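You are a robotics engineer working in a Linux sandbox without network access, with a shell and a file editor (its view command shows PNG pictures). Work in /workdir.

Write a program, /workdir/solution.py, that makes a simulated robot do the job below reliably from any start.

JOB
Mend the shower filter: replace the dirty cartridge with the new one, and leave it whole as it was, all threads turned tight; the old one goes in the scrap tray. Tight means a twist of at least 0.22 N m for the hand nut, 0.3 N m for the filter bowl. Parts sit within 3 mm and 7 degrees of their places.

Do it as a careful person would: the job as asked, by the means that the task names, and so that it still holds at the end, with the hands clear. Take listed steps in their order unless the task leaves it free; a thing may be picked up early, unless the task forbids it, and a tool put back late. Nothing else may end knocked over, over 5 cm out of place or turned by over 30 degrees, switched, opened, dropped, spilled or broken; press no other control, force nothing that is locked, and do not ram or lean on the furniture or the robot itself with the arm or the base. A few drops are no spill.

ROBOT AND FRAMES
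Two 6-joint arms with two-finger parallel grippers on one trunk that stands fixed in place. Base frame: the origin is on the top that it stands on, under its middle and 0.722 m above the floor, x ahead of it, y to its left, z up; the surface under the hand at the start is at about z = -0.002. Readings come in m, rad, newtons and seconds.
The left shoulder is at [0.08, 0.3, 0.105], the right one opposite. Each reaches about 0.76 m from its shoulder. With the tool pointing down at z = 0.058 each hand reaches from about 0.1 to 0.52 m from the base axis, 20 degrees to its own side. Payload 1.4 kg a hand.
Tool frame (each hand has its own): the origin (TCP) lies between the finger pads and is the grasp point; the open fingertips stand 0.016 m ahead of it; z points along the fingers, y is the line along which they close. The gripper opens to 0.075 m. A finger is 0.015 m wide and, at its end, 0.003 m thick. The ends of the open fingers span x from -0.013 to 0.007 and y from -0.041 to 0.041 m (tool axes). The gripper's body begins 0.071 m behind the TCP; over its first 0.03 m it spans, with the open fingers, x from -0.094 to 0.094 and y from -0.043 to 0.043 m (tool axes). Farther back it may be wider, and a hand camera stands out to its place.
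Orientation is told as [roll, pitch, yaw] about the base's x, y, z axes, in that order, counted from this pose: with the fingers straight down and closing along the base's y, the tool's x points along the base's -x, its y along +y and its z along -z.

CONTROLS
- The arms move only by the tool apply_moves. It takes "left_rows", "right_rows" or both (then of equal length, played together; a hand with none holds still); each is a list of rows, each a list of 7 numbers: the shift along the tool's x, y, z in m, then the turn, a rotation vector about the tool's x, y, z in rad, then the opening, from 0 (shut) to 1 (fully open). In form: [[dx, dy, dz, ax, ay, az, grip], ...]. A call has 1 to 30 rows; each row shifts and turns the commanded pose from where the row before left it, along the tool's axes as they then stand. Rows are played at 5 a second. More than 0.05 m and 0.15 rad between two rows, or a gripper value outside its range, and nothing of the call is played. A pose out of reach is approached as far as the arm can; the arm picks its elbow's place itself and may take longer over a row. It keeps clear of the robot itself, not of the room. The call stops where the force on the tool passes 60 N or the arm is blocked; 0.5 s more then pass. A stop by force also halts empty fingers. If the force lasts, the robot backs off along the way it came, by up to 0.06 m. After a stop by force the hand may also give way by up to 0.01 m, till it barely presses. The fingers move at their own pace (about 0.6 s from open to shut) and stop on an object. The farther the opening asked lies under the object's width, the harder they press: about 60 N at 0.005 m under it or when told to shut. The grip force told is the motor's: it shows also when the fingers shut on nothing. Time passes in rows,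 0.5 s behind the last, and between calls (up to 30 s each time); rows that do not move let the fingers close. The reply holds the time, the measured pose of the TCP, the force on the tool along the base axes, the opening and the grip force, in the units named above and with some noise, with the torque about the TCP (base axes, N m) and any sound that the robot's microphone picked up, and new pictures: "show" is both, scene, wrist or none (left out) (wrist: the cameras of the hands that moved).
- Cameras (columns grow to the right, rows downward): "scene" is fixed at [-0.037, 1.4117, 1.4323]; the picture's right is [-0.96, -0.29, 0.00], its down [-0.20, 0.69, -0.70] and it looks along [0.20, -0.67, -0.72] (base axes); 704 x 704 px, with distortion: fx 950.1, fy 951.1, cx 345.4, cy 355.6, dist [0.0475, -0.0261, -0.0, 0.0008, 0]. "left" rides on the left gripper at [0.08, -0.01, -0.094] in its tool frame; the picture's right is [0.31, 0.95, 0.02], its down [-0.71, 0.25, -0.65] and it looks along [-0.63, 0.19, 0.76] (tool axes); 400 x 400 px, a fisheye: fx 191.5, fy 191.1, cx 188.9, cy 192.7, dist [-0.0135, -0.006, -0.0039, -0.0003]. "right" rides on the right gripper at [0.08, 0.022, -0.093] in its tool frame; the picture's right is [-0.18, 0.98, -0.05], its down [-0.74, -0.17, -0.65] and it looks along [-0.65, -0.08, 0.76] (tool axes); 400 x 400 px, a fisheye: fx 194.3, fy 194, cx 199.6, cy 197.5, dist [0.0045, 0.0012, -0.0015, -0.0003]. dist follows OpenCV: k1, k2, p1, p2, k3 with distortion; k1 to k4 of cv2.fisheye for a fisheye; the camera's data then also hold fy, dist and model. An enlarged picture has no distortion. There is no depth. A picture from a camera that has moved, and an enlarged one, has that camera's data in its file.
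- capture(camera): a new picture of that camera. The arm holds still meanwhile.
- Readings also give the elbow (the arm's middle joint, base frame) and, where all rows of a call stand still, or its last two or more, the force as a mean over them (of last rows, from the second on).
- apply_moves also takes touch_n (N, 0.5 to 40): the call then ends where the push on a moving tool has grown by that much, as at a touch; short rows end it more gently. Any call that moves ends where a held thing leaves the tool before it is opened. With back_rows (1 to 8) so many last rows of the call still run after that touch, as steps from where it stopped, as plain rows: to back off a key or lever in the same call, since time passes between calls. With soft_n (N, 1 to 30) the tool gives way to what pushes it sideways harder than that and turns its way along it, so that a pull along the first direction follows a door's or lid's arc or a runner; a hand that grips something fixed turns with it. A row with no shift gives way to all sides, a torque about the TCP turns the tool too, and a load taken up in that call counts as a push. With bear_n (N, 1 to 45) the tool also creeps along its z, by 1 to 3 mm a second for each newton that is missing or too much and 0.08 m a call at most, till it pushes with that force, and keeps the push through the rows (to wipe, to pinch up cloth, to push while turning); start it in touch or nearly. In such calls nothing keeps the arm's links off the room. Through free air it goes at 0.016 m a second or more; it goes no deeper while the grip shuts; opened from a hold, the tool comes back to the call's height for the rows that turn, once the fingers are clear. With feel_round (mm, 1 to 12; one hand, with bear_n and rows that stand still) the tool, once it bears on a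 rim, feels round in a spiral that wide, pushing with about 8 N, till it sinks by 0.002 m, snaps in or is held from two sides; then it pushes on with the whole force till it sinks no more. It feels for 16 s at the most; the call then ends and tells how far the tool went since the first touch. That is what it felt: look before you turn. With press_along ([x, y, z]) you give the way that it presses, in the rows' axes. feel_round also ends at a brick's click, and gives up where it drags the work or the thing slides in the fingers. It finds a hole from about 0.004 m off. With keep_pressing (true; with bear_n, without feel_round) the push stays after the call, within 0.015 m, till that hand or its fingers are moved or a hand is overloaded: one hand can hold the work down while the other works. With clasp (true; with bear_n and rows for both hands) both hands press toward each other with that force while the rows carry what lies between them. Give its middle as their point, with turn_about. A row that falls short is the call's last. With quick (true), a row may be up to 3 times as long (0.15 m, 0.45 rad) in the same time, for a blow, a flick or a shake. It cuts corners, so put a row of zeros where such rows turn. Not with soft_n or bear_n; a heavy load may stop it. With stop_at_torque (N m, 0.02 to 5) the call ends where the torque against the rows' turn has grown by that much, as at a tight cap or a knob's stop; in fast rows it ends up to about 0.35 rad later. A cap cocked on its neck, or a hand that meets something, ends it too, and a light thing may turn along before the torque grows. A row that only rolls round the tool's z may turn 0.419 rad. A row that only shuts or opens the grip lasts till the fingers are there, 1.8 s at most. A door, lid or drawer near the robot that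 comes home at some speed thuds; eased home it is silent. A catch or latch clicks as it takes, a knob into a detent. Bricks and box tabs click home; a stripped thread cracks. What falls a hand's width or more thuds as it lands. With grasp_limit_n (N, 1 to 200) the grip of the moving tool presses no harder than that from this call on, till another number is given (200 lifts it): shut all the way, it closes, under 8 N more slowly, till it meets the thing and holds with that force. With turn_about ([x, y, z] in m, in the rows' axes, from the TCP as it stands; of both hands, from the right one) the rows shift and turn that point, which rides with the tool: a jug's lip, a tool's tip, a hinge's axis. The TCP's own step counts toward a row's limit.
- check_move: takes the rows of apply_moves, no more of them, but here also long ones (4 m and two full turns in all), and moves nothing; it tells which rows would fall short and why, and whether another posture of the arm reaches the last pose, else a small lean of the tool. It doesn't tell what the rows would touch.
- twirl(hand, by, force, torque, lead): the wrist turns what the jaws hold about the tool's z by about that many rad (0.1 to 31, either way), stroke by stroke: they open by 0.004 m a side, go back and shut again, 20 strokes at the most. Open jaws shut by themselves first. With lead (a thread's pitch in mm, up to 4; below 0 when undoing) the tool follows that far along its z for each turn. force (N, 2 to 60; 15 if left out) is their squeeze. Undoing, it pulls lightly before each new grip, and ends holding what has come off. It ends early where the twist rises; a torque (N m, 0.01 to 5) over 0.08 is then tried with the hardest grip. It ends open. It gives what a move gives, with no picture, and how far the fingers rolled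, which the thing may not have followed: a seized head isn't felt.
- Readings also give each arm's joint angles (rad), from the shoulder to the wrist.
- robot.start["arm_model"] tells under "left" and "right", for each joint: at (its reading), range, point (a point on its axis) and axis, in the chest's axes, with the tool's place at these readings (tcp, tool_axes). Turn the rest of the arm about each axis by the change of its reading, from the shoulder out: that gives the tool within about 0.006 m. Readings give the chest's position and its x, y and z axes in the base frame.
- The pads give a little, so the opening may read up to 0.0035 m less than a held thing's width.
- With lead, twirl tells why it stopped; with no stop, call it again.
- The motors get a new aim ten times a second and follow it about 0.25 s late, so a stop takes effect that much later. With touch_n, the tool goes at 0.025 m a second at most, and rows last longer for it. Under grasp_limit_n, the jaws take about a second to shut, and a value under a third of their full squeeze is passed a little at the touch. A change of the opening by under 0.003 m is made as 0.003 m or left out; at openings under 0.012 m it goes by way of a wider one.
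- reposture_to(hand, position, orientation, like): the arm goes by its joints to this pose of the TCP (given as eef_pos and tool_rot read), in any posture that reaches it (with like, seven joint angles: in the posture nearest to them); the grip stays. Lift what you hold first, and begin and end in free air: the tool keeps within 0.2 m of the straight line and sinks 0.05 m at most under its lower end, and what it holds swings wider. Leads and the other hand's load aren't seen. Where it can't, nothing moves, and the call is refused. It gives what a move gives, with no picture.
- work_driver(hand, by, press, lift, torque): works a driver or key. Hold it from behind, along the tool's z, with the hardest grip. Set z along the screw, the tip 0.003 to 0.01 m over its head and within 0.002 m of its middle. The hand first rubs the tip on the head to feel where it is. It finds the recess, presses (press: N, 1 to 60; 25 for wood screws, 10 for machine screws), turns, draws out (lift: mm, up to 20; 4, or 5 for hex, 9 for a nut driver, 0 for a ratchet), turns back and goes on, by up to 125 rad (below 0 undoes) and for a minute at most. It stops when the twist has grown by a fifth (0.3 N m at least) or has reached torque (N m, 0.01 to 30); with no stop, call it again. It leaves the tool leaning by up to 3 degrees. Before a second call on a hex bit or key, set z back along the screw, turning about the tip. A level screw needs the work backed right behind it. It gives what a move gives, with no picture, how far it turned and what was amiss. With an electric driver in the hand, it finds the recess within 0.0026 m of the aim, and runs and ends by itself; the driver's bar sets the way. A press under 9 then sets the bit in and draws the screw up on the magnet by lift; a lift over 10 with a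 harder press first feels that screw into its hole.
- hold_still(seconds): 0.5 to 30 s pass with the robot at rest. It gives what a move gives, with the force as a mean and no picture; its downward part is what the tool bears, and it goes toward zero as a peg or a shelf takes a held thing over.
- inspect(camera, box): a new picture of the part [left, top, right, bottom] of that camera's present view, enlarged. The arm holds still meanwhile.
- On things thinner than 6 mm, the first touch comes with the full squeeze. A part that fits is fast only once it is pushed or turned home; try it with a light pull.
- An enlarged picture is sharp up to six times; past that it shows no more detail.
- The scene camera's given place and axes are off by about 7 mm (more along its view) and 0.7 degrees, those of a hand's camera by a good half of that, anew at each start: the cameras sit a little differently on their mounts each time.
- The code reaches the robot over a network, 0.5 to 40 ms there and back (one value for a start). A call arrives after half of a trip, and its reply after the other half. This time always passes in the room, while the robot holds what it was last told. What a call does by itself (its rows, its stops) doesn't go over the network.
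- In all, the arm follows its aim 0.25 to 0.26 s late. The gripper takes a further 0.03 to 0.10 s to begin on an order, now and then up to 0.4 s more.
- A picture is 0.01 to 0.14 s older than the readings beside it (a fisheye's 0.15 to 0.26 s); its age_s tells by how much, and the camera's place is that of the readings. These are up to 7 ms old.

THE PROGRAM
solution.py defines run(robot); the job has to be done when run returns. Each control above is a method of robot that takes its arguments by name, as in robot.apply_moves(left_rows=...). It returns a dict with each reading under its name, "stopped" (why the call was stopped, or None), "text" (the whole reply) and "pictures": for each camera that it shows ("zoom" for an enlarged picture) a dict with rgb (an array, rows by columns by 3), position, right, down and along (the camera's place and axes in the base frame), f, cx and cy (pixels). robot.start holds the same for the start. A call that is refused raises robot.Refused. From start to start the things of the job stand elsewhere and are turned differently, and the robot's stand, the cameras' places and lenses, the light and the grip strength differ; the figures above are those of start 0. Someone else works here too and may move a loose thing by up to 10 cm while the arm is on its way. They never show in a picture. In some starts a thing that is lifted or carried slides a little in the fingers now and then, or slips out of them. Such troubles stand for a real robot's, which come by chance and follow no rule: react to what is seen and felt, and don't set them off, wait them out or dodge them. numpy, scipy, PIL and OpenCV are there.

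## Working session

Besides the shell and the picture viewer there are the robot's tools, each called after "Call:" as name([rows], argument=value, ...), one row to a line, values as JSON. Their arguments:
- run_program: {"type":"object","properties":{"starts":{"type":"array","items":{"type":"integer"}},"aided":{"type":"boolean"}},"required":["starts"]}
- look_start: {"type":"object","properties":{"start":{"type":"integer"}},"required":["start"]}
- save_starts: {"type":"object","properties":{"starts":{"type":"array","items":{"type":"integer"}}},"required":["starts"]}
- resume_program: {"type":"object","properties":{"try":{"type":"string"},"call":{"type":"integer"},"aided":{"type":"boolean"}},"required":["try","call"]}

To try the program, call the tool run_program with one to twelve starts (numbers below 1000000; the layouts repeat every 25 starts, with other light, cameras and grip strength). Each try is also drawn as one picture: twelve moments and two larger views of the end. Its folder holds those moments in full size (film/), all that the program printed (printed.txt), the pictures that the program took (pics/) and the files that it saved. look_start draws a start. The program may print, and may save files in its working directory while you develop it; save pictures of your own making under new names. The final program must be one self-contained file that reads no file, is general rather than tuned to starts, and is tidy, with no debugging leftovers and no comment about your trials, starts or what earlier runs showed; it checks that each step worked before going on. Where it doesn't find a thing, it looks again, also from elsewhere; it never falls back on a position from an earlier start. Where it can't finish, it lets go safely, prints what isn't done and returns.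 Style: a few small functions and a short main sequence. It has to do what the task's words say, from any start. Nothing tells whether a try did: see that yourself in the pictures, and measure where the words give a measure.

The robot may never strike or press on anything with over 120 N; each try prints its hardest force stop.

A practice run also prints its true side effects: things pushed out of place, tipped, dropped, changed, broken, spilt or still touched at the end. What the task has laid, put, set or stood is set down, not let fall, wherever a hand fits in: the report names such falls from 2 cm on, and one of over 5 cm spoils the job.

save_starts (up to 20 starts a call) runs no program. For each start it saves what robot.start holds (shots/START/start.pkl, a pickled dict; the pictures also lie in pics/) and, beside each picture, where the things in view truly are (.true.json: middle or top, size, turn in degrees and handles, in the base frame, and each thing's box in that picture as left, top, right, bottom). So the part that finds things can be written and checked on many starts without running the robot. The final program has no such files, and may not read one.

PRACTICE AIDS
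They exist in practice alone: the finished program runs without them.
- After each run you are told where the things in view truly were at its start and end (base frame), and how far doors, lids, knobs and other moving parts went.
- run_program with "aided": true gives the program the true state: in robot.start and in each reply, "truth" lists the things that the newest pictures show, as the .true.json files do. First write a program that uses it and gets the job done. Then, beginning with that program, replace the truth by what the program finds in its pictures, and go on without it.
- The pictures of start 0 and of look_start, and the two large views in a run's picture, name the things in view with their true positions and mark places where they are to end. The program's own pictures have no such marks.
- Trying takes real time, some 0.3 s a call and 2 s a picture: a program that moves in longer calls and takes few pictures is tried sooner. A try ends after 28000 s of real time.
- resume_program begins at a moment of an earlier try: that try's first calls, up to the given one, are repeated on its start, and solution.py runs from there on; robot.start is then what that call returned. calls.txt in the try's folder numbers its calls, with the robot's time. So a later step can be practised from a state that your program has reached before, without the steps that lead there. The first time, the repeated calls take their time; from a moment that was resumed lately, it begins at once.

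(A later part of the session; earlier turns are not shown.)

```bash
cd /workdir; sed -n 900,1256p solution.py
```

```text
        point, tilt = turned.at(1, -part.pinch), turned.tilt * (norm(turned.tilt) > 0.07)
        for lean, swing in itertools.product(np.arange(-1.2, 1.25, 0.1), np.arange(-3, 3.1, 0.3)):
            pose = frame(point, turn(tilt)) @ frame(-point) @ arm.stance(point, lean, swing)
            if pose[2, 2] < -0.76:
                cost = 3 * abs(lean - 0.12) + 0.3 * abs(swing) + 100 * bench.crowding(arm, pose)
                options.append((cost, pose, turned.pose))
    for _, pose, part.pose in sorted(options, key=lambda option: option[0]):
        if (arm.reaches(pose) and arm.reaches(moved(pose, UP * (lift_for(bench, part) + 0.01)))
                and presenting(bench, arm, inv(pose) @ part.pose, *goals)):
            return pose
    return None


def holds(arm, part):
    return abs(arm.reading("gripper_width") + 0.001 - part.width) < 0.005


def shut_on(arm, part, force):
    arm.settle(tries=3)
    arm.jaws(0, force)
    if not holds(arm, part):
        raise Failed(f"the fingers missed the {part.name}")


def see_in_hand(arm):
    """Check that the part is still held, and measure how it sits in the fingers if that can be seen."""
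    if not holds(arm, arm.held):
        raise Failed(f"the {arm.held.name} has slipped out of the fingers")
    view = arm.look(arm.held)
    for shift, spin in ((0.0015, 0.04), (0.005, 0.15)):
        seen = replace(arm.held)
        if fit(seen, [view], shift, (spin, spin, spin)) > FOUND:
            arm.held.pose, arm.grasp = seen.pose, inv(arm.pose) @ seen.pose
            return


def pick_up(bench, arm, part, *goals):
    """Lift a part that has just been located, unscrewing it if need be."""
    if part.pitch and bench.on_rod(part):
        unscrew(bench, arm, part)
    else:
        pose = best_grip(bench, arm, part, goals)
        if pose is None:
            raise Failed(f"the {part.name} lies where it cannot be gripped")
        travel(bench, arm, pose)
        if fit(part, [arm.look(part)], 0.001, (0.01, 0.01, 0)) < 0.8 * FOUND:
            raise Failed(f"the {part.name} has been moved")
        arm.move(pose, speed=0.06)
        shut_on(arm, part, 25 + 8 * part.weight)
    arm.held, arm.grasp = part, inv(arm.pose) @ part.pose
    along = bench.head.pose[:3, 2] if bench.on_rod(part) else UP
    arm.move(moved(arm.aim, along * lift_for(bench, part)), speed=0.04, rest=2)
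    see_in_hand(arm)


def carry(bench, arm, goal, above):
    """Bring the foot of the held part to the point above the goal, upright."""
    for _ in range(2):
        poses = presenting(bench, arm, arm.grasp, goal, above)
        if not poses:
            raise Failed(f"the {arm.held.name} cannot be brought to its place as it is held")
        travel(bench, arm, poses[1])
        see_in_hand(arm)
    arm.move(poses[1], speed=0.06)
    arm.settle(0.001, arm.grasp[:3, 3], 3)


def touch_down(arm):
    """Sink in small steps till the held part bears on something and the hand follows no more."""
    heights = [np.inf] * 3
    for _ in range(30):
        arm.move(moved(arm.aim, -UP * 0.002))
        heights.append(arm.pose[2, 3])
        if heights[-4] - heights[-1] < 0.0015:
            arm.move(moved(arm.aim, UP * 0.005))
            return
    raise Failed(f"there is nothing under the {arm.held.name}")


def let_go(arm, rise=0.03):
    """Open a little, rise clear, and open wide."""
    part, arm.held = arm.held, None
    if part:
        arm.move(arm.aim)
    arm.jaws(arm.reading("gripper_width") + 0.016)
    arm.move(arm.raised(arm.aim, rise), speed=0.06)
    arm.jaws(0.075)


def set_down(bench, arm, spot):
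    """Stand the held part at the spot and see that it stands there."""
    part = arm.held
    carry(bench, arm, spot, spot + UP * 0.022)
    touch_down(arm)
    let_go(arm)
    part.pose = frame(part.at(0))
    if fit(part, [arm.look(part)]) < FOUND:
        locate(bench, part)
    if norm(part.tilt) > 0.2 or apart(part.at(0), spot) > 0.03:
        raise Failed(f"the {part.name} does not stand where it was put")
    part.pose = frame(at_height(part.at(0), spot[2]))


# ---------------------------------------------------------------- threads

def widest_stroke(arm, point, lift=0.0):
    """The lean, and the swing to either side, for turning a part that is then lifted so far."""
    for span, lean in itertools.product(np.arange(1.45, 0.5, -0.15), np.arange(0.1, 0.65, 0.05)):
        poses = [arm.stance(point + UP * 0.008, lean, swing) for swing in (-span, span)]
        if lean < 0.22 + 4 * lift and all(map(arm.reaches, poses + [arm.stance(point + UP * lift, lean)])):
            return lean, span
    raise Failed("the arm has no room to turn there")


def swing_to(arm, part, end, press=0.0, **options):
    """Swing the hand round the part, along its thread if pressing; tells if a torque ended it."""
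    axis, rise = frame(part.at(1)), part.pitch / (2 * np.pi) if press else 0
    angles = np.linspace(0, end - arm.swing, int(abs(end - arm.swing) / 0.105) + 2)[1:]
    poses = [axis @ frame(UP * rise * angle, turn(UP * angle)) @ inv(axis) @ arm.aim for angle in angles]
    return arm.move(*itertools.takewhile(arm.reaches, poses), press=press, **options)


def take_hold(arm, part, lean, swing, force):
    """Open, swing back round the threaded part, see where it has got to, and shut on it."""
    arm.held = None
    arm.jaws(part.width + 0.02)
    views = [arm.look(part)]
    swing_to(arm, part, swing, rest=1)
    if fit(part, views + [arm.look(part)], 0.002, (0.01, 0.01, 0)) < FOUND / 1.5:
        raise Failed(f"the {part.name} has left its thread")
    arm.move(arm.stance(part.at(1, -part.pinch), lean, swing), speed=0.05)
    shut_on(arm, part, force)


def comes_off(arm, part, least):
    """Pull lightly; tells if the part follows by at least so much, and then keeps hold of it."""
    arm.move(arm.aim)
    aim, height = arm.aim, arm.pose[2, 3]
    if not arm.held:
        arm.held, arm.grasp = part, inv(arm.pose) @ frame(part.at(0))
    arm.move(moved(aim, UP * (height + 0.0055 - aim[2, 3])), speed=0.02)
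    if arm.pose[2, 3] < height + least:
        arm.held = None
        arm.move(aim)
    return arm.held is part


def unscrew(bench, arm, part):
    """Try if the part is loose already; if not, turn it stroke by stroke till it comes off its thread."""
    for stroke in range(30):
        lift = 0 if stroke in (1, 2, 3) else lift_for(bench, part) + 0.012
        lean, span = widest_stroke(arm, part.at(1, -part.pinch), lift)
        take_hold(arm, part, lean, -span if stroke else 0, 200 if stroke % 5 == 1 else 40)
        if stroke:
            swing_to(arm, part, span, press=2)
        if lift and comes_off(arm, part, 0.003):
            swing_to(arm, part, 0)
            return
        arm.move(arm.aim)
    raise Failed(f"the {part.name} does not come off")


def screw_tight(arm, part):
    """Run the part down its thread with a light grip, then tighten it with a hard one."""
    for _ in range(30):
        lean, span = widest_stroke(arm, part.at(1, -part.pinch))
        take_hold(arm, part, lean, span, 12)
        if swing_to(arm, part, -span, press=3, stop_at_torque=0.12):
            take_hold(arm, part, lean, 0.5, 200)
            for swing in np.arange(0.475, -0.7, -0.025):
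                swing_to(arm, part, swing, press=4)
                if arm.reading("ft_torque")[2] > part.twist:
                    arm.move(arm.pose)
                    return
        arm.move(arm.aim)
    raise Failed(f"the {part.name} does not come tight")


def thread_takes(arm, part):
    """Press the part on its thread and give it a first turn; tells if that holds it."""
    arm.move(moved(arm.aim, UP * (arm.pose[2, 3] - arm.aim[2, 3] - 0.001)), press=2 + part.weight)
    swing_to(arm, part, -1.45, press=2 + part.weight)
    return not comes_off(arm, part, 0.0015)


def sinks_in(arm, part, level):
    """Tells if the pressed part goes down to the level, with a light wobble if need be."""
    if part.at(0)[2] > level:
        pressed = arm.aim
        eased = moved(pressed, UP * (arm.pose[2, 3] - pressed[2, 3] - 0.0035))
        spiral = [moved(eased, heading(step / 2) * np.sin(step / 16) * 0.07 * part.height) for step in range(25)]
        arm.move(*spiral, *reversed(spiral))  # one way alone would roll the part round
        arm.move(pressed, speed=0.015, press=1.5, rest=1)
    return part.at(0)[2] < level


def slip_on(arm, mouth):
    """Lower the held part onto the mouth, at places in a spiral round it, till it goes on."""
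    part, drift = arm.held, np.zeros(3)

    def foot_at(point):
        return moved(arm.aim, point - (arm.aim @ arm.grasp)[:3, 3])

    for attempt in range(9):
        place = mouth - drift + heading(2.4 * attempt) * 0.0007 * np.sqrt(attempt)
        arm.move(foot_at(place + UP * 0.005), speed=0.03)
        if part.pitch:
            swing_to(arm, part, 0.6)
            arm.move(foot_at(place + UP * 0.004), speed=0.03)
        arm.settle(0.0005, arm.grasp[:3, 3], 4)
        arm.move(foot_at(place - UP * (0.003 if part.pitch else 0.006)), speed=0.015)
        arm.move(arm.aim, press=1.5 + min(part.weight, 2))
        see_in_hand(arm)
        drift = (drift + at_height(part.at(0) - place, 0)) / 2
        if thread_takes(arm, part) if part.pitch else sinks_in(arm, part, mouth[2] - 0.0045):
            return
        arm.move(foot_at(place + UP * 0.008), speed=0.03, rest=1)
        see_in_hand(arm)
    raise Failed(f"the {part.name} does not go on")


# ---------------------------------------------------------------- the job

def look_over(bench):
    """Calibrate the arms and find all that the job needs."""
    wake(bench)
    find_filter(bench)
    find_mat(bench)
    find_tray(bench)
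    locate(bench, bench.new)


def seat(bench, whole):
    """See that the closed filter stands square in the cradle, which keeps its head from turning."""
    arm = bench.worker
    for _ in range(3):
        find_filter(bench)
        find_cradle(bench)
        goals = [bench.cradle.pose @ frame(axes=turn(UP * quarter * np.pi / 2)) for quarter in range(4)]
        goal = min(goals, key=lambda pose: norm(gap(pose, whole.pose)))
        if (np.abs(gap(moved(goal, -UP * 0.002), whole.pose)) < (0.008, 0.008, 0.0065, 0.04, 0.04, 0.1)).all():
            bench.head.pose, whole.pose = whole.pose @ frame(UP * SEAT * whole.scale), None
            for part in bench.parts[:-1]:
                part.pose = bench.home(part)
            return
        pick_up(bench, arm, whole, goal[:3, 3])
        whole.weight += arm.excess_load()
        for _ in range(2):
            arm.move(arm.raised(goal @ inv(arm.grasp), 0.016), speed=0.04, rest=2)
            see_in_hand(arm)
        slip_on(arm, apply(goal, UP * 0.009))
        touch_down(arm)
        let_go(arm)
    raise Failed("the filter does not go into its cradle")


def put_aside(bench, part, taker=None):
    """Stand the part on a free spot, if it can be in reach of the arm that is to take it from there."""
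    arm = locate(bench, part)
    spot = bench.free_spot(part, arm, taker or bench.worker)
    if norm(part.tilt) > 0.15 and best_grip(bench, arm, part, (spot, spot + UP * 0.05)) is None:
        spot = bench.free_spot(part, arm, reach=0.3)
    pick_up(bench, arm, part, spot, spot + UP * 0.05)
    set_down(bench, arm, spot)


def make_ready(bench, part, taker):
    """Locate the part, and see that it stands upright, and where this arm can take it."""
    for _ in range(3):
        arm = locate(bench, part, None if bench.on_rod(part) else taker)
        if arm is taker and norm(part.tilt) < 0.15 and (part is bench.dirty or not bench.on_rod(part)):
            return
        put_aside(bench, part, taker)
    raise Failed(f"the {part.name} cannot be brought within reach")


def scrap(bench, part):
    """Stand the part in the tray, by way of the other arm if need be."""
    tray, arm = bench.tray, arm_for(bench, bench.tray.at(0))
    make_ready(bench, part, arm)
    pick_up(bench, arm, part, tray.at(0), tray.at(0, 0.05))
    find_tray(bench, arm)
    set_down(bench, arm, tray.at(0, 0.004))
    find_tray(bench, arm)
    if apart(part.at(0), tray.at(0)) > 0.03:
        raise Failed(f"the {part.name} is not in the tray")


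def install(bench, part):
    """Put the part in its place in the filter, tight if it has a thread."""
    arm, head = bench.worker, bench.head
    make_ready(bench, part, arm)
    if part is bench.bowl:
        locate(bench, bench.nut)
        head.pose = moved(head.pose, (bench.nut.at(0) - bench.home(bench.nut)[:3, 3]) * [1, 1, 0])
    else:
        find_rod(bench, part.level)
    above, home = head.at(1, 0.02), bench.home(part)[:3, 3]
    pick_up(bench, arm, part, home, above + UP * 0.01)
    carry(bench, arm, home, above)
    slip_on(arm, head.at(0, COLLAR * head.scale) if part is bench.bowl else head.at(1))
    if part.pitch:
        screw_tight(arm, part)
    else:
        down = head.pose[:3, 2] * (home[2] + 0.004 - part.at(0)[2])
        arm.move(frame(arm.pose[:3, 3] + down, arm.aim[:3, :3]), speed=0.03)
        touch_down(arm)
    let_go(arm)
    part.pose = bench.home(part)
    locate(bench, part)
    if not bench.on_rod(part) or part.at(0)[2] > home[2] + 0.0025:
        raise Failed(f"the {part.name} is not down in its place")


def recover(bench):
    """Stand what is still held on a free spot, and take the open hands up."""
    for arm in bench.arms:
        part = arm.held
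        for _ in range(3):
            if arm.held and holds(arm, part):
                with contextlib.suppress(Failed):
                    arm.move(arm.raised(arm.aim, max(lift_for(bench, part), 0)), speed=0.04)
                    set_down(bench, arm, bench.cradle.at(0) if part is bench.filter else bench.free_spot(part, arm))
        if arm.held:
            arm.held = None
            part.pose = bench.home(part) if bench.on_rod(part) else frame(at_height(part.at(0), bench.top))
        if arm.grip < 1:
            let_go(arm)


def persist(bench, step, part):
    for _ in range(4):
        try:
            return step(bench, part)
        except Failed as trouble:
            print(f"Trying again, as {trouble}.")
            recover(bench)
    raise Failed(f"the {part.name} could not be put where it belongs")


def run(robot):
    bench = Bench(robot)
    steps = [(seat, bench.filter),
             *[(put_aside, part) for part in (bench.bowl, bench.nut, bench.block, bench.spacer)],
             (scrap, bench.dirty),
             *[(install, part) for part in (bench.new, bench.spacer, bench.block, bench.nut, bench.bowl)]]
    try:
        look_over(bench)
        while steps:
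            persist(bench, *steps[0])
            del steps[0]
        print("The filter is mended and the dirty cartridge is in the scrap tray.")
    except Failed as trouble:
        undone = ", ".join(f"{step.__name__.replace('_', ' ')} the {part.name}" for step, part in steps)
        print(f"The filter is not mended: {trouble}. Still to do: {undone}.")
    with contextlib.suppress(Failed):
        make_way(bench)
```

```bash
cd /workdir; cp solution.py dev/final_v2.py; python3 - <<'E'
import ast,re,collections
s=open('solution.py').read()
t=ast.parse(s)
names=[]
for n in ast.walk(t):
    if isinstance(n,(ast.FunctionDef,ast.ClassDef)): names.append(n.name)
    if isinstance(n,(ast.Import,ast.ImportFrom)): names+= [a.asname or a.name for a in n.names]
for n in t.body:
    if isinstance(n,ast.Assign):
        for x in ast.walk(n.targets[0]):
            if isinstance(x,ast.Name): names.append(x.id)
for n in names:
    c=len(re.findall(r'\b'+n+r'\b',s))
    if c<2: print('unused',n)
# unused locals
for f in ast.walk(t):
    if isinstance(f,ast.FunctionDef):
        st={x.id for x in ast.walk(f) if isinstance(x,ast.Name) and isinstance(x.ctx,ast.Store)}|{a.arg for a in f.args.args}
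        ld={x.id for x in ast.walk(f) if isinstance(x,ast.Name) and isinstance(x.ctx,ast.Load)}
        u=st-ld-{'_','self'}
        if u: print(f.name,u)
E
```

```text
unused run
```

Call:
run_program(starts=[225,232,241,240,227,228])

```text
start 225: the program ran to its end; ended at 2057 s after 1339 calls; force stops 0; side effects: none; picture: runs/033_start225/film.png
truly, at the start (base frame, m): new cartridge middle [0.175, -0.244, 0.017], turned 166.0 degrees; spacer disc middle [0.326, 0.223, 0.08], turned -100.0 degrees; carbon block middle [0.326, 0.223, 0.099], turned -100.0 degrees; filter bowl middle [0.326, 0.223, 0.098], turned 94.0 degrees; dirty cartridge middle [0.327, 0.223, 0.058], turned -100.0 degrees; scrap tray top [0.339, 0.015, 0.013], turned 38.0 degrees; filter head middle [0.326, 0.223, 0.066], turned -101.0 degrees; folded yellow t-shirt middle [0.521, -0.239, 0.034], turned 81.0 degrees; blue dish middle [0.43, -0.41, 0.006], turned 72.0 degrees; folded red t-shirt middle [0.512, -0.23, 0.013], turned 78.0 degrees; linen tray middle [0.515, -0.235, 0.004], turned 79.0 degrees; cedar block middle [0.527, 0.19, 0.009], turned 69.0 degrees; service board middle [0.312, 0.15, 0.007], turned -101.0 degrees; filter leaflet middle [0.617, 0.476, 0.13], turned -105.0 degrees; scrap tray middle [0.339, 0.015, 0.019], turned 38.0 degrees; teal t-shirt middle [0.542, 0.022, 0.03], its own corners (two of the hem, then the upper outer ends) [[0.62, 0.017, -0.001], [0.558, 0.011, -0.001], [0.536, 0.115, -0.001], [0.593, -0.059, -0.001]], the middle of its top edge [0.471, 0.072, 0.004], 20% lying open
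truly, at the end (base frame, m): new cartridge middle [0.326, 0.223, 0.058], turned -112.0 degrees; spacer disc middle [0.325, 0.223, 0.08], turned -153.0 degrees; carbon block middle [0.325, 0.223, 0.099], turned -120.0 degrees; filter bowl middle [0.325, 0.223, 0.097], turned -79.0 degrees; dirty cartridge middle [0.338, 0.016, 0.03], turned -132.0 degrees; scrap tray top [0.339, 0.015, 0.013], turned 38.0 degrees; blue dish middle [0.43, -0.41, 0.006], turned 72.0 degrees; filter head middle [0.325, 0.223, 0.066], turned -102.0 degrees
The filter is mended and the dirty cartridge is in the scrap tray.

start 232: the program ran to its end; ended at 1881 s after 1208 calls; force stops 0; side effects: none; picture: runs/033_start232/film.png
truly, at the start (base frame, m): new cartridge middle [0.208, -0.228, 0.024], turned -79.0 degrees; spacer disc middle [0.333, 0.208, 0.078], turned -104.0 degrees; carbon block middle [0.333, 0.208, 0.097], turned -104.0 degrees; filter bowl middle [0.333, 0.208, 0.096], turned 167.0 degrees; dirty cartridge middle [0.333, 0.208, 0.056], turned -104.0 degrees; scrap tray top [0.33, 0.073, 0.01], turned 75.0 degrees; folded yellow t-shirt middle [0.505, -0.276, 0.036], turned 78.0 degrees; filter head middle [0.333, 0.208, 0.063], turned -104.0 degrees; folded red t-shirt middle [0.495, -0.266, 0.013], turned 75.0 degrees; linen tray middle [0.498, -0.271, 0.0], turned 76.0 degrees; blue dish middle [0.407, -0.427, 0.004], turned 77.0 degrees; service board middle [0.316, 0.135, 0.003], turned -104.0 degrees; scrap tray middle [0.33, 0.073, 0.017], turned 75.0 degrees; cedar block middle [0.562, 0.135, 0.005], turned 131.0 degrees; filter leaflet middle [0.625, 0.433, 0.127], turned -105.0 degrees; teal t-shirt middle [0.538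, -0.016, 0.027], its own corners (two of the hem, then the upper outer ends) [[0.616, -0.025, -0.004], [0.554, -0.028, -0.004], [0.537, 0.078, -0.004], [0.585, -0.099, -0.004]], the middle of its top edge [0.47, 0.037, 0.001], 20% lying open
truly, at the end (base frame, m): new cartridge middle [0.333, 0.208, 0.056], turned 42.0 degrees; spacer disc middle [0.332, 0.208, 0.078], turned -121.0 degrees; carbon block middle [0.332, 0.209, 0.097], turned -120.0 degrees; hand nut middle [0.333, 0.208, 0.118], turned -120.0 degrees; filter bowl middle [0.333, 0.208, 0.095], turned -151.0 degrees; dirty cartridge middle [0.328, 0.074, 0.028], turned -127.0 degrees; scrap tray top [0.329, 0.073, 0.01], turned 75.0 degrees; blue dish middle [0.407, -0.427, 0.004], turned 77.0 degrees; filter head middle [0.333, 0.208, 0.063], turned -104.0 degrees
The filter is mended and the dirty cartridge is in the scrap tray.

start 241: the program ran to its end; ended at 1869 s after 1253 calls; force stops 0; side effects: none; picture: runs/033_start241/film.png
truly, at the start (base frame, m): new cartridge middle [0.205, -0.382, 0.024], turned -18.0 degrees; spacer disc middle [0.317, 0.031, 0.077], turned -101.0 degrees; carbon block middle [0.317, 0.031, 0.096], turned -101.0 degrees; hand nut middle [0.317, 0.031, 0.116], turned -101.0 degrees; filter bowl middle [0.317, 0.031, 0.094], turned -6.0 degrees; dirty cartridge middle [0.317, 0.031, 0.055], turned -101.0 degrees; scrap tray top [0.259, -0.272, 0.01], turned -120.0 degrees; scrap tray middle [0.259, -0.272, 0.017], turned -120.0 degrees; teal t-shirt middle [0.534, -0.182, 0.027], its own corners (two of the hem, then the upper outer ends) [[0.612, -0.188, -0.003], [0.55, -0.193, -0.004], [0.528, -0.089, -0.004], [0.584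, -0.263, -0.004]], the middle of its top edge [0.462, -0.132, 0.001], 20% lying open; folded yellow t-shirt middle [0.512, -0.443, 0.032], turned 80.0 degrees; folded red t-shirt middle [0.503, -0.434, 0.01], turned 78.0 degrees; linen tray middle [0.506, -0.439, 0.001], turned 79.0 degrees; filter leaflet middle [0.624, 0.271, 0.128], turned -97.0 degrees; filter head middle [0.317, 0.031, 0.063], turned -101.0 degrees; service board middle [0.304, -0.042, 0.004], turned -101.0 degrees; cedar block middle [0.531, 0.012, 0.006], turned 74.0 degrees
truly, at the end (base frame, m): new cartridge middle [0.317, 0.031, 0.055], turned 4.0 degrees; spacer disc middle [0.317, 0.03, 0.077], turned -103.0 degrees; carbon block middle [0.317, 0.031, 0.096], turned -108.0 degrees; hand nut middle [0.317, 0.031, 0.116], turned -130.0 degrees; filter bowl middle [0.317, 0.031, 0.094], turned -82.0 degrees; dirty cartridge middle [0.258, -0.274, 0.028], turned -51.0 degrees; scrap tray top [0.258, -0.272, 0.01], turned -120.0 degrees; scrap tray middle [0.258, -0.272, 0.017], turned -120.0 degrees; blue dish middle [0.464, -0.611, 0.003], turned 79.0 degrees; folded yellow t-shirt middle [0.512, -0.443, 0.032], turned 80.0 degrees; folded red t-shirt middle [0.503, -0.434, 0.01], turned 78.0 degrees; linen tray middle [0.506, -0.439, 0.001], turned 79.0 degrees
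The filter is mended and the dirty cartridge is in the scrap tray.

start 240: the program ran to its end; ended at 1918 s after 1286 calls; force stops 0; side effects: none; picture: runs/033_start240/film.png
truly, at the start (base frame, m): 
truly, at the end (base frame, m): new cartridge middle [0.303, 0.066, 0.057], turned 153.0 degrees; spacer disc middle [0.302, 0.066, 0.079], turned -179.0 degrees; carbon block middle [0.302, 0.067, 0.098], turned -82.0 degrees; filter bowl middle [0.303, 0.067, 0.096], turned -109.0 degrees; dirty cartridge middle [0.33, -0.251, 0.03], turned -52.0 degrees; scrap tray top [0.331, -0.252, 0.012], turned 39.0 degrees; scrap tray middle [0.331, -0.252, 0.019], turned 39.0 degrees; blue dish middle [0.521, -0.54, 0.005], turned 89.0 degrees; filter leaflet middle [0.549, 0.354, 0.129], turned -91.0 degrees
The filter is mended and the dirty cartridge is in the scrap tray.

start 227: the program ran to its end; ended at 2064 s after 1323 calls; force stops 0; side effects: none; picture: runs/033_start227/film.png
truly, at the start (base frame, m): new cartridge middle [0.329, -0.185, 0.019], turned 0.0 degrees; spacer disc middle [0.262, 0.342, 0.085], turned -81.0 degrees; carbon block middle [0.262, 0.341, 0.105], turned -81.0 degrees; filter bowl middle [0.262, 0.341, 0.104], turned 178.0 degrees; dirty cartridge middle [0.261, 0.342, 0.062], turned -81.0 degrees; scrap tray top [0.333, 0.206, 0.014], turned -178.0 degrees; scrap tray middle [0.333, 0.206, 0.021], turned -178.0 degrees; filter head middle [0.262, 0.341, 0.07], turned -82.0 degrees; service board middle [0.273, 0.262, 0.007], turned -82.0 degrees; cedar block middle [0.51, 0.38, 0.009], turned 71.0 degrees; teal t-shirt middle [0.536, 0.203, 0.03], its own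 corners (two of the hem, then the upper outer ends) [[0.612, 0.223, 0.0], [0.555, 0.198, 0.0], [0.501, 0.29, -0.001], [0.61, 0.142, -0.001]], the middle of its top edge [0.453, 0.227, 0.004], 20% lying open; blue dish middle [0.608, -0.23, 0.007], turned 93.0 degrees; folded yellow t-shirt middle [0.599, -0.051, 0.035], turned 99.0 degrees; folded red t-shirt middle [0.587, -0.045, 0.014], turned 97.0 degrees; linen tray middle [0.592, -0.049, 0.005], turned 98.0 degrees; filter leaflet middle [0.467, 0.655, 0.131], turned -82.0 degrees
truly, at the end (base frame, m): new cartridge middle [0.261, 0.34, 0.062], turned -167.0 degrees; spacer disc middle [0.261, 0.34, 0.085], turned -81.0 degrees; carbon block middle [0.261, 0.34, 0.105], turned -47.0 degrees; filter bowl middle [0.262, 0.34, 0.103], turned -46.0 degrees; dirty cartridge middle [0.333, 0.206, 0.033], turned -123.0 degrees; scrap tray top [0.333, 0.206, 0.014], turned -178.0 degrees; filter head middle [0.262, 0.34, 0.07], turned -83.0 degrees; filter leaflet middle [0.467, 0.655, 0.131], turned -82.0 degrees; service board middle [0.273, 0.262, 0.007], turned -82.0 degrees; scrap tray middle [0.333, 0.206, 0.021], turned -178.0 degrees; cedar block middle [0.51, 0.38, 0.009], turned 71.0 degrees
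Trying again, as the left arm was stopped in row 9 (left hand): the held thing left the tool.
The filter is mended and the dirty cartridge is in the scrap tray.

start 228: the program ran to its end; ended at 1740 s after 1109 calls; force stops 0; side effects: none; picture: runs/033_start228/film.png
truly, at the start (base frame, m): new cartridge middle [0.341, -0.523, 0.021], turned -95.0 degrees; spacer disc middle [0.277, -0.136, 0.078], turned -81.0 degrees; carbon block middle [0.277, -0.136, 0.099], turned -81.0 degrees; filter bowl middle [0.277, -0.136, 0.096], turned -81.0 degrees; dirty cartridge middle [0.277, -0.136, 0.055], turned -81.0 degrees; scrap tray top [0.354, -0.35, 0.006], turned -64.0 degrees; scrap tray middle [0.354, -0.35, 0.013], turned -64.0 degrees; service board middle [0.29, -0.214, 0.0], turned -81.0 degrees; teal t-shirt middle [0.554, -0.268, 0.023], its own corners (two of the hem, then the upper outer ends) [[0.629, -0.246, -0.008], [0.573, -0.273, -0.008], [0.517, -0.182, -0.008], [0.629, -0.327, -0.008]], the middle of its top edge [0.47, -0.245, -0.003], 20% lying open; filter leaflet middle [0.483, 0.182, 0.123], turned -82.0 degrees; filter head middle [0.277, -0.136, 0.063], turned -81.0 degrees; cedar block middle [0.575, -0.072, 0.001], turned 142.0 degrees; folded red t-shirt middle [0.607, -0.511, 0.014], turned 99.0 degrees; folded yellow t-shirt middle [0.633, -0.516, 0.041], turned 101.0 degrees; linen tray middle [0.615, -0.519, -0.003], turned 99.0 degrees
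truly, at the end (base frame, m): new cartridge middle [0.277, -0.136, 0.055], turned -23.0 degrees; spacer disc middle [0.276, -0.137, 0.078], turned -37.0 degrees; carbon block middle [0.277, -0.137, 0.099], turned -168.0 degrees; filter bowl middle [0.277, -0.136, 0.096], turned -64.0 degrees; dirty cartridge middle [0.352, -0.351, 0.025], turned -128.0 degrees; scrap tray top [0.353, -0.35, 0.006], turned -64.0 degrees; scrap tray middle [0.353, -0.35, 0.013], turned -64.0 degrees; service board middle [0.289, -0.214, 0.0], turned -81.0 degrees
The filter is mended and the dirty cartridge is in the scrap tray.
```

View /workdir/runs/033_start227/film.png

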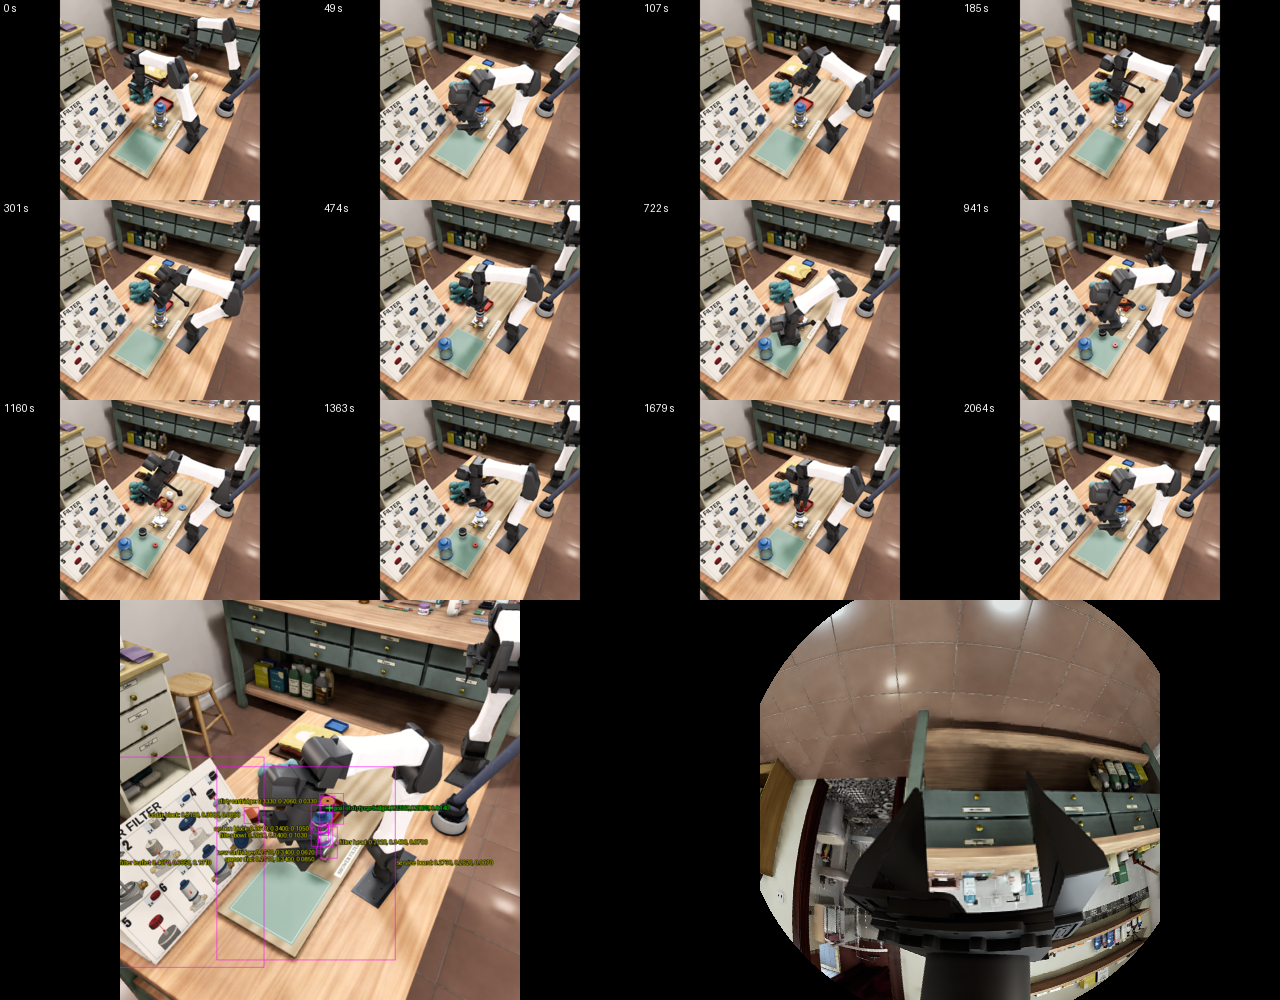

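```bash
cd /workdir; ls runs/033_start227 runs/033_start227/film; head -5 runs/033_start227/calls.txt; grep -n -i "left the tool\|stop" runs/033_start227/calls.txt | head; ls runs/033_start227/pics | wc -l; df -h /workdir | tail -1
```

```text
runs/033_start227:
calls.txt
film
film.png
pics
printed.txt
solution.py

runs/033_start227/film:
00_0s.png
01_49s.png
02_107s.png
03_185s.png
04_301s.png
05_474s.png
06_722s.png
07_941s.png
08_1160s.png
09_1363s.png
10_1679s.png
11_2064s.png
1 0.1 s capture
2 0.1 s capture
3 4.0 s apply_moves
4 5.3 s apply_moves
5 6.1 s reposture_to
642
/dev/vda        252G   15G   67G  18% /
```

```bash
cd /workdir/runs/033_start227; awk '$2>640 && $2<900' calls.txt | awk '{printf "%s:%s:%s ", $1,$2,substr($4,1,3)} END{print ""}' | fold -w 200 | head -30; ls pics | sed -n '1,6p'; ls pics | grep png | sed -n '140,175p' | tr '\n' ' '
```

```text
389:640.8:app 390:647.1:app 391:647.8:app 392:648.8:app 393:649.5:app 394:650.2:app 395:651.2:app 396:651.2:ins 397:657.7:app 398:657.7:ins 399:658.5:app 400:659.6:app 401:666.0:app 402:666.8:app 403:
667.7:app 404:668.4:app 405:669.2:app 406:670.1:app 407:670.2:ins 408:676.6:app 409:676.6:ins 410:677.4:app 411:679.5:app 412:685.8:app 413:686.5:app 414:687.5:app 415:688.2:app 416:688.9:app 417:689.
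9:app 418:689.9:ins 419:696.4:app 420:696.4:ins 421:697.2:app 422:699.0:app 423:705.3:app 424:706.0:app 425:707.0:app 426:710.4:app 427:711.9:app 428:711.9:ins 429:715.0:app 430:715.7:rep 431:715.8:in
s 432:717.8:app 433:718.5:rep 434:718.6:ins 435:720.0:app 436:720.7:app 437:721.4:app 438:722.2:app 439:722.9:app 440:723.7:app 441:724.4:app 442:725.1:app 443:725.9:app 444:726.6:app 445:727.4:app 44
6:728.1:app 447:728.9:app 448:729.6:app 449:730.4:app 450:731.1:app 451:732.0:app 452:733.2:app 453:734.1:app 454:734.2:ins 455:737.8:app 456:738.6:rep 457:738.6:ins 458:743.7:app 459:744.4:rep 460:74
4.5:ins 461:747.7:app 462:748.4:rep 463:748.5:ins 464:751.7:app 465:752.4:rep 466:752.5:ins 467:754.1:app 468:754.8:app 469:757.0:app 470:759.5:app 471:759.5:ins 472:764.9:app 473:765.6:rep 474:765.6:
ins 475:767.7:app 476:768.4:rep 477:768.5:ins 478:769.9:app 479:770.6:app 480:771.3:app 481:772.1:app 482:772.8:app 483:773.6:app 484:774.3:app 485:775.0:app 486:775.8:app 487:776.5:app 488:777.3:app 
489:778.0:app 490:778.8:app 491:779.5:app 492:780.2:app 493:781.0:app 494:781.8:app 495:782.5:app 496:783.2:app 497:784.2:app 498:785.3:app 499:786.3:app 500:786.3:ins 501:792.9:app 502:793.6:rep 503:
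793.6:ins 504:798.7:app 505:799.5:rep 506:799.5:ins 507:802.7:app 508:803.5:rep 509:803.5:ins 510:805.2:app 511:805.9:rep 512:806.0:ins 513:807.8:app 514:808.5:app 515:809.3:app 516:810.0:app 517:811.
9:app 518:814.7:app 519:814.7:ins 520:818.2:app 521:818.9:rep 522:819.0:ins 523:821.0:app 524:821.7:rep 525:821.7:ins 526:823.1:app 527:823.8:app 528:824.6:app 529:825.3:app 530:826.1:app 531:826.8:ap
p 532:827.5:app 533:828.3:app 534:829.1:app 535:829.8:app 536:830.5:app 537:831.3:app 538:832.0:app 539:832.8:app 540:833.5:app 541:834.2:app 542:835.0:app 543:835.7:app 544:836.5:app 545:837.2:app 54
6:837.9:app 547:838.9:app 548:840.0:app 549:841.0:app 550:841.0:ins 551:847.7:app 552:848.4:rep 553:848.5:ins 554:853.5:app 555:854.3:rep 556:854.3:ins 557:857.6:app 558:858.3:rep 559:858.3:ins 560:86
1.4:app 561:862.1:rep 562:862.2:ins 563:864.4:app 564:865.1:app 565:865.9:app 566:866.6:app 567:868.7:app 568:872.5:app 569:872.5:ins 570:875.2:app 571:875.9:rep 572:876.0:cap 573:881.0:app 574:881.7:
rep 575:881.7:cap 576:884.9:app 577:885.6:rep 578:885.7:cap 579:887.9:app 580:888.7:rep 581:888.7:ins 582:890.1:app 583:890.9:rep 584:890.9:ins 585:892.3:app 586:893.0:app 587:893.8:app 588:894.5:app 
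589:895.2:app 590:896.0:app 591:896.7:app 592:897.5:app 593:898.2:app 594:898.9:app 595:899.7:app 
000_left.json
000_left.png
000_right.json
000_right.png
000_scene.json
000_scene.png
168_zoom.png 172_zoom.png 175_zoom.png 178_zoom.png 182_zoom.png 185_zoom.png 188_zoom.png 190_zoom.png 192_zoom.png 204_zoom.png 206_zoom.png 214_zoom.png 216_zoom.png 224_zoom.png 226_zoom.png 232_zoom.png 235_zoom.png 247_zoom.png 250_zoom.png 260_zoom.png 262_zoom.png 272_zoom.png 275_zoom.png 278_zoom.png 302_zoom.png 305_zoom.png 309_zoom.png 312_zoom.png 314_zoom.png 316_zoom.png 324_zoom.png 326_zoom.png 334_zoom.png 336_zoom.png 342_zoom.png 345_zoom.png 
```

Call:
run_program(starts=[230,234,233,236,242,243])

```text
start 230: the program ran to its end; ended at 1910 s after 1260 calls; force stops 0; side effects: none; picture: runs/034_start230/film.png
truly, at the start (base frame, m): new cartridge middle [0.146, -0.116, 0.019], turned 75.0 degrees; spacer disc middle [0.36, 0.169, 0.085], turned -101.0 degrees; carbon block middle [0.36, 0.169, 0.105], turned -101.0 degrees; hand nut middle [0.36, 0.169, 0.128], turned 52.0 degrees; filter bowl middle [0.36, 0.169, 0.105], turned -105.0 degrees; dirty cartridge middle [0.36, 0.169, 0.062], turned -101.0 degrees; scrap tray top [0.4, -0.001, 0.015], turned -98.0 degrees; filter head middle [0.36, 0.169, 0.07], turned -101.0 degrees; folded yellow t-shirt middle [0.551, -0.31, 0.035], turned 80.0 degrees; folded red t-shirt middle [0.542, -0.301, 0.014], turned 77.0 degrees; linen tray middle [0.545, -0.306, 0.005], turned 79.0 degrees; cedar block middle [0.544, 0.158, 0.022], turned 82.0 degrees; blue dish middle [0.482, -0.471, 0.008], turned 79.0 degrees; service board middle [0.345, 0.093, 0.008], turned -101.0 degrees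; filter leaflet middle [0.666, 0.398, 0.131], turned -102.0 degrees; scrap tray middle [0.4, -0.001, 0.022], turned -98.0 degrees
truly, at the end (base frame, m): new cartridge middle [0.36, 0.169, 0.062], turned 7.0 degrees; spacer disc middle [0.36, 0.169, 0.085], turned -132.0 degrees; carbon block middle [0.36, 0.169, 0.105], turned -113.0 degrees; filter bowl middle [0.36, 0.169, 0.103], turned -45.0 degrees; dirty cartridge middle [0.399, -0.002, 0.033], turned -119.0 degrees; scrap tray top [0.399, -0.001, 0.015], turned -98.0 degrees; blue dish middle [0.482, -0.471, 0.008], turned 79.0 degrees
The filter is mended and the dirty cartridge is in the scrap tray.

start 234: the program ran to its end; ended at 2029 s after 1288 calls; force stops 0; side effects: filter head was pushed out of place; picture: runs/034_start234/film.png
truly, at the start (base frame, m): new cartridge middle [0.224, -0.22, 0.024], turned -71.0 degrees; spacer disc middle [0.435, 0.268, 0.079], turned -42.0 degrees; carbon block middle [0.437, 0.268, 0.098], turned -25.0 degrees; hand nut middle [0.436, 0.268, 0.12], turned -134.0 degrees; filter bowl middle [0.436, 0.268, 0.097], turned 95.0 degrees; dirty cartridge middle [0.435, 0.268, 0.056], turned -41.0 degrees; scrap tray top [0.365, 0.053, 0.01], turned -3.0 degrees; blue dish middle [0.437, -0.388, 0.004], turned 88.0 degrees; folded yellow t-shirt middle [0.539, -0.231, 0.031], turned 83.0 degrees; folded red t-shirt middle [0.529, -0.222, 0.01], turned 81.0 degrees; linen tray middle [0.532, -0.227, 0.001], turned 82.0 degrees; scrap tray middle [0.365, 0.053, 0.017], turned -3.0 degrees; teal t-shirt middle [0.548, 0.03, 0.027], its own corners (two of the hem, then the upper outer ends) [[0.626, 0.029, -0.003], [0.564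, 0.02, -0.004], [0.537, 0.124, -0.004], [0.602, -0.048, -0.004]], the middle of its top edge [0.474, 0.077, 0.001], 20% lying open; filter head middle [0.436, 0.268, 0.064], turned -45.0 degrees; filter leaflet middle [0.613, 0.482, 0.128], turned -96.0 degrees; service board middle [0.307, 0.139, 0.004], turned -98.0 degrees
truly, at the end (base frame, m): new cartridge middle [0.316, 0.214, 0.056], turned -124.0 degrees; spacer disc middle [0.316, 0.214, 0.079], turned -70.0 degrees; carbon block middle [0.317, 0.214, 0.098], turned 36.0 degrees; filter bowl middle [0.316, 0.215, 0.096], turned 85.0 degrees; dirty cartridge middle [0.363, 0.052, 0.028], turned -20.0 degrees; scrap tray top [0.364, 0.053, 0.01], turned -3.0 degrees; blue dish middle [0.437, -0.388, 0.004], turned 88.0 degrees; filter head middle [0.316, 0.215, 0.064], turned -9.0 degrees
The filter is mended and the dirty cartridge is in the scrap tray.

start 233: the program ran to its end; ended at 2509 s after 1579 calls; force stops 0; side effects: none; picture: runs/034_start233/film.png
truly, at the start (base frame, m): new cartridge middle [0.243, -0.299, 0.02], turned -102.0 degrees; spacer disc middle [0.346, 0.126, 0.074], turned -104.0 degrees; carbon block middle [0.346, 0.126, 0.093], turned -104.0 degrees; hand nut middle [0.346, 0.126, 0.114], turned -104.0 degrees; filter bowl middle [0.346, 0.126, 0.092], turned 97.0 degrees; dirty cartridge middle [0.346, 0.126, 0.052], turned -104.0 degrees; scrap tray top [0.411, -0.014, 0.006], turned 174.0 degrees; folded yellow t-shirt middle [0.516, -0.359, 0.026], turned 78.0 degrees; folded red t-shirt middle [0.507, -0.349, 0.005], turned 75.0 degrees; linen tray middle [0.51, -0.355, -0.004], turned 76.0 degrees; filter head middle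 [0.346, 0.126, 0.06], turned -104.0 degrees; filter leaflet middle [0.654, 0.346, 0.123], turned -104.0 degrees; blue dish middle [0.414, -0.524, -0.001], turned 72.0 degrees; teal t-shirt middle [0.551, -0.1, 0.023], its own corners (two of the hem, then the upper outer ends) [[0.628, -0.109, -0.008], [0.566, -0.112, -0.008], [0.55, -0.006, -0.008], [0.597, -0.183, -0.008]], the middle of its top edge [0.482, -0.046, -0.003], 20% lying open; service board middle [0.328, 0.052, 0.0], turned -104.0 degrees; scrap tray middle [0.411, -0.014, 0.013], turned 174.0 degrees
truly, at the end (base frame, m): new cartridge middle [0.345, 0.126, 0.052], turned -75.0 degrees; spacer disc middle [0.345, 0.126, 0.074], turned -144.0 degrees; carbon block middle [0.346, 0.126, 0.093], turned -113.0 degrees; filter bowl middle [0.346, 0.126, 0.091], turned -3.0 degrees; dirty cartridge middle [0.412, -0.017, 0.024], turned -140.0 degrees; scrap tray top [0.41, -0.014, 0.006], turned 174.0 degrees; blue dish middle [0.414, -0.524, -0.001], turned 72.0 degrees; folded yellow t-shirt middle [0.516, -0.359, 0.026], turned 78.0 degrees; folded red t-shirt middle [0.507, -0.349, 0.005], turned 75.0 degrees; linen tray middle [0.51, -0.355, -0.004], turned 76.0 degrees
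The filter is mended and the dirty cartridge is in the scrap tray.

start 236: the program ran to its end; ended at 2180 s after 1397 calls; force stops 0; side effects: none; picture: runs/034_start236/film.png
truly, at the start (base frame, m): new cartridge middle [0.228, -0.238, 0.021], turned 179.0 degrees; spacer disc middle [0.271, 0.126, 0.076], turned -83.0 degrees; carbon block middle [0.271, 0.126, 0.095], turned -83.0 degrees; filter bowl middle [0.271, 0.126, 0.093], turned -32.0 degrees; dirty cartridge middle [0.271, 0.126, 0.054], turned -83.0 degrees; scrap tray top [0.369, -0.171, 0.008], turned -169.0 degrees; scrap tray middle [0.369, -0.171, 0.015], turned -169.0 degrees; filter leaflet middle [0.478, 0.445, 0.125], turned -83.0 degrees; cedar block middle [0.53, 0.167, 0.003], turned 97.0 degrees; folded yellow t-shirt middle [0.606, -0.25, 0.031], turned 104.0 degrees; folded red t-shirt middle [0.593, -0.263, 0.01], turned 97.0 degrees; filter head middle [0.271, 0.126, 0.061], turned -83.0 degrees; linen tray middle [0.597, -0.263, -0.002], turned 97.0 degrees; blue dish middle [0.538, -0.462, 0.002], turned 97.0 degrees; service board middle [0.281, 0.051, 0.001], turned -83.0 degrees; teal t-shirt middle [0.543, -0.011, 0.024], its own corners (two of the hem, then the upper outer ends) [[0.619, 0.008, -0.006], [0.561, -0.016, -0.006], [0.508, 0.076, -0.007], [0.616, -0.072, -0.007]], the middle of its top edge [0.46, 0.014, -0.002], 20% lying open
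truly, at the end (base frame, m): new cartridge middle [0.271, 0.126, 0.054], turned -44.0 degrees; spacer disc middle [0.271, 0.126, 0.076], turned -120.0 degrees; carbon block middle [0.271, 0.127, 0.095], turned 170.0 degrees; hand nut middle [0.271, 0.126, 0.116], turned 128.0 degrees; filter bowl middle [0.271, 0.126, 0.093], turned -32.0 degrees; dirty cartridge middle [0.367, -0.171, 0.026], turned -136.0 degrees; scrap tray top [0.369, -0.17, 0.008], turned -169.0 degrees; filter leaflet middle [0.478, 0.445, 0.125], turned -83.0 degrees; blue dish middle [0.538, -0.462, 0.002], turned 97.0 degrees
Trying again, as the fingers missed the hand nut.
The filter is mended and the dirty cartridge is in the scrap tray.

start 242: the program ran to its end; ended at 2077 s after 1338 calls; force stops 0; side effects: none; picture: runs/034_start242/film.png
truly, at the start (base frame, m): new cartridge middle [0.321, -0.188, 0.028], turned 39.0 degrees; spacer disc middle [0.277, 0.145, 0.082], turned -76.0 degrees; carbon block middle [0.277, 0.145, 0.101], turned -76.0 degrees; filter bowl middle [0.277, 0.145, 0.099], turned -76.0 degrees; dirty cartridge middle [0.277, 0.145, 0.06], turned -76.0 degrees; scrap tray top [0.392, -0.105, 0.014], turned -72.0 degrees; cedar block middle [0.47, 0.195, 0.01], turned 96.0 degrees; filter head middle [0.277, 0.145, 0.067], turned -76.0 degrees; service board middle [0.296, 0.071, 0.007], turned -76.0 degrees; scrap tray middle [0.392, -0.105, 0.02], turned -72.0 degrees; filter leaflet middle [0.445, 0.486, 0.131], turned -73.0 degrees; teal t-shirt middle [0.564, 0.042, 0.031], its own corners (two of the hem, then the upper outer ends) [[0.637, 0.07, 0.0], [0.583, 0.039, 0.0], [0.519, 0.124, 0.0], [0.644, -0.01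, 0.0]], the middle of its top edge [0.478, 0.057, 0.005], 20% lying open; folded yellow t-shirt middle [0.655, -0.204, 0.038], turned 105.0 degrees; folded red t-shirt middle [0.642, -0.199, 0.016], turned 103.0 degrees; linen tray middle [0.647, -0.202, 0.004], turned 104.0 degrees; blue dish middle [0.678, -0.387, 0.007], turned 94.0 degrees
truly, at the end (base frame, m): new cartridge middle [0.276, 0.144, 0.06], turned 90.0 degrees; spacer disc middle [0.277, 0.145, 0.082], turned -88.0 degrees; carbon block middle [0.276, 0.144, 0.101], turned -133.0 degrees; filter bowl middle [0.276, 0.144, 0.099], turned -46.0 degrees; dirty cartridge middle [0.388, -0.106, 0.032], turned -120.0 degrees; scrap tray top [0.392, -0.105, 0.014], turned -72.0 degrees; filter leaflet middle [0.445, 0.486, 0.131], turned -73.0 degrees; filter head middle [0.276, 0.144, 0.067], turned -76.0 degrees
truly, parts that move: brown carton back bottom flap turns from 90 (shut) to 0 (open) degrees: 0 at the start, 0 to 0 on the way, 0 at the end; brown carton front bottom flap turns from 90 (shut) to 0 (open) degrees: 0 at the start, 0 to 0 on the way, 0 at the end
The filter is mended and the dirty cartridge is in the scrap tray.

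start 243: the program ran to its end; ended at 1859 s after 1209 calls; force stops 0; side effects: none; picture: runs/034_start243/film.png
truly, at the start (base frame, m): 
truly, at the end (base frame, m): new cartridge middle [0.337, -0.128, 0.054], turned 95.0 degrees; spacer disc middle [0.337, -0.127, 0.076], turned -83.0 degrees; carbon block middle [0.337, -0.128, 0.096], turned -82.0 degrees; hand nut middle [0.338, -0.127, 0.117], turned 37.0 degrees; filter bowl middle [0.338, -0.127, 0.094], turned 29.0 degrees; dirty cartridge middle [0.389, -0.394, 0.026], turned -130.0 degrees; scrap tray top [0.391, -0.395, 0.008], turned 19.0 degrees; scrap tray middle [0.391, -0.395, 0.014], turned 19.0 degrees; service board middle [0.349, -0.202, 0.001], turned -82.0 degrees
The filter is mended and the dirty cartridge is in the scrap tray.
```

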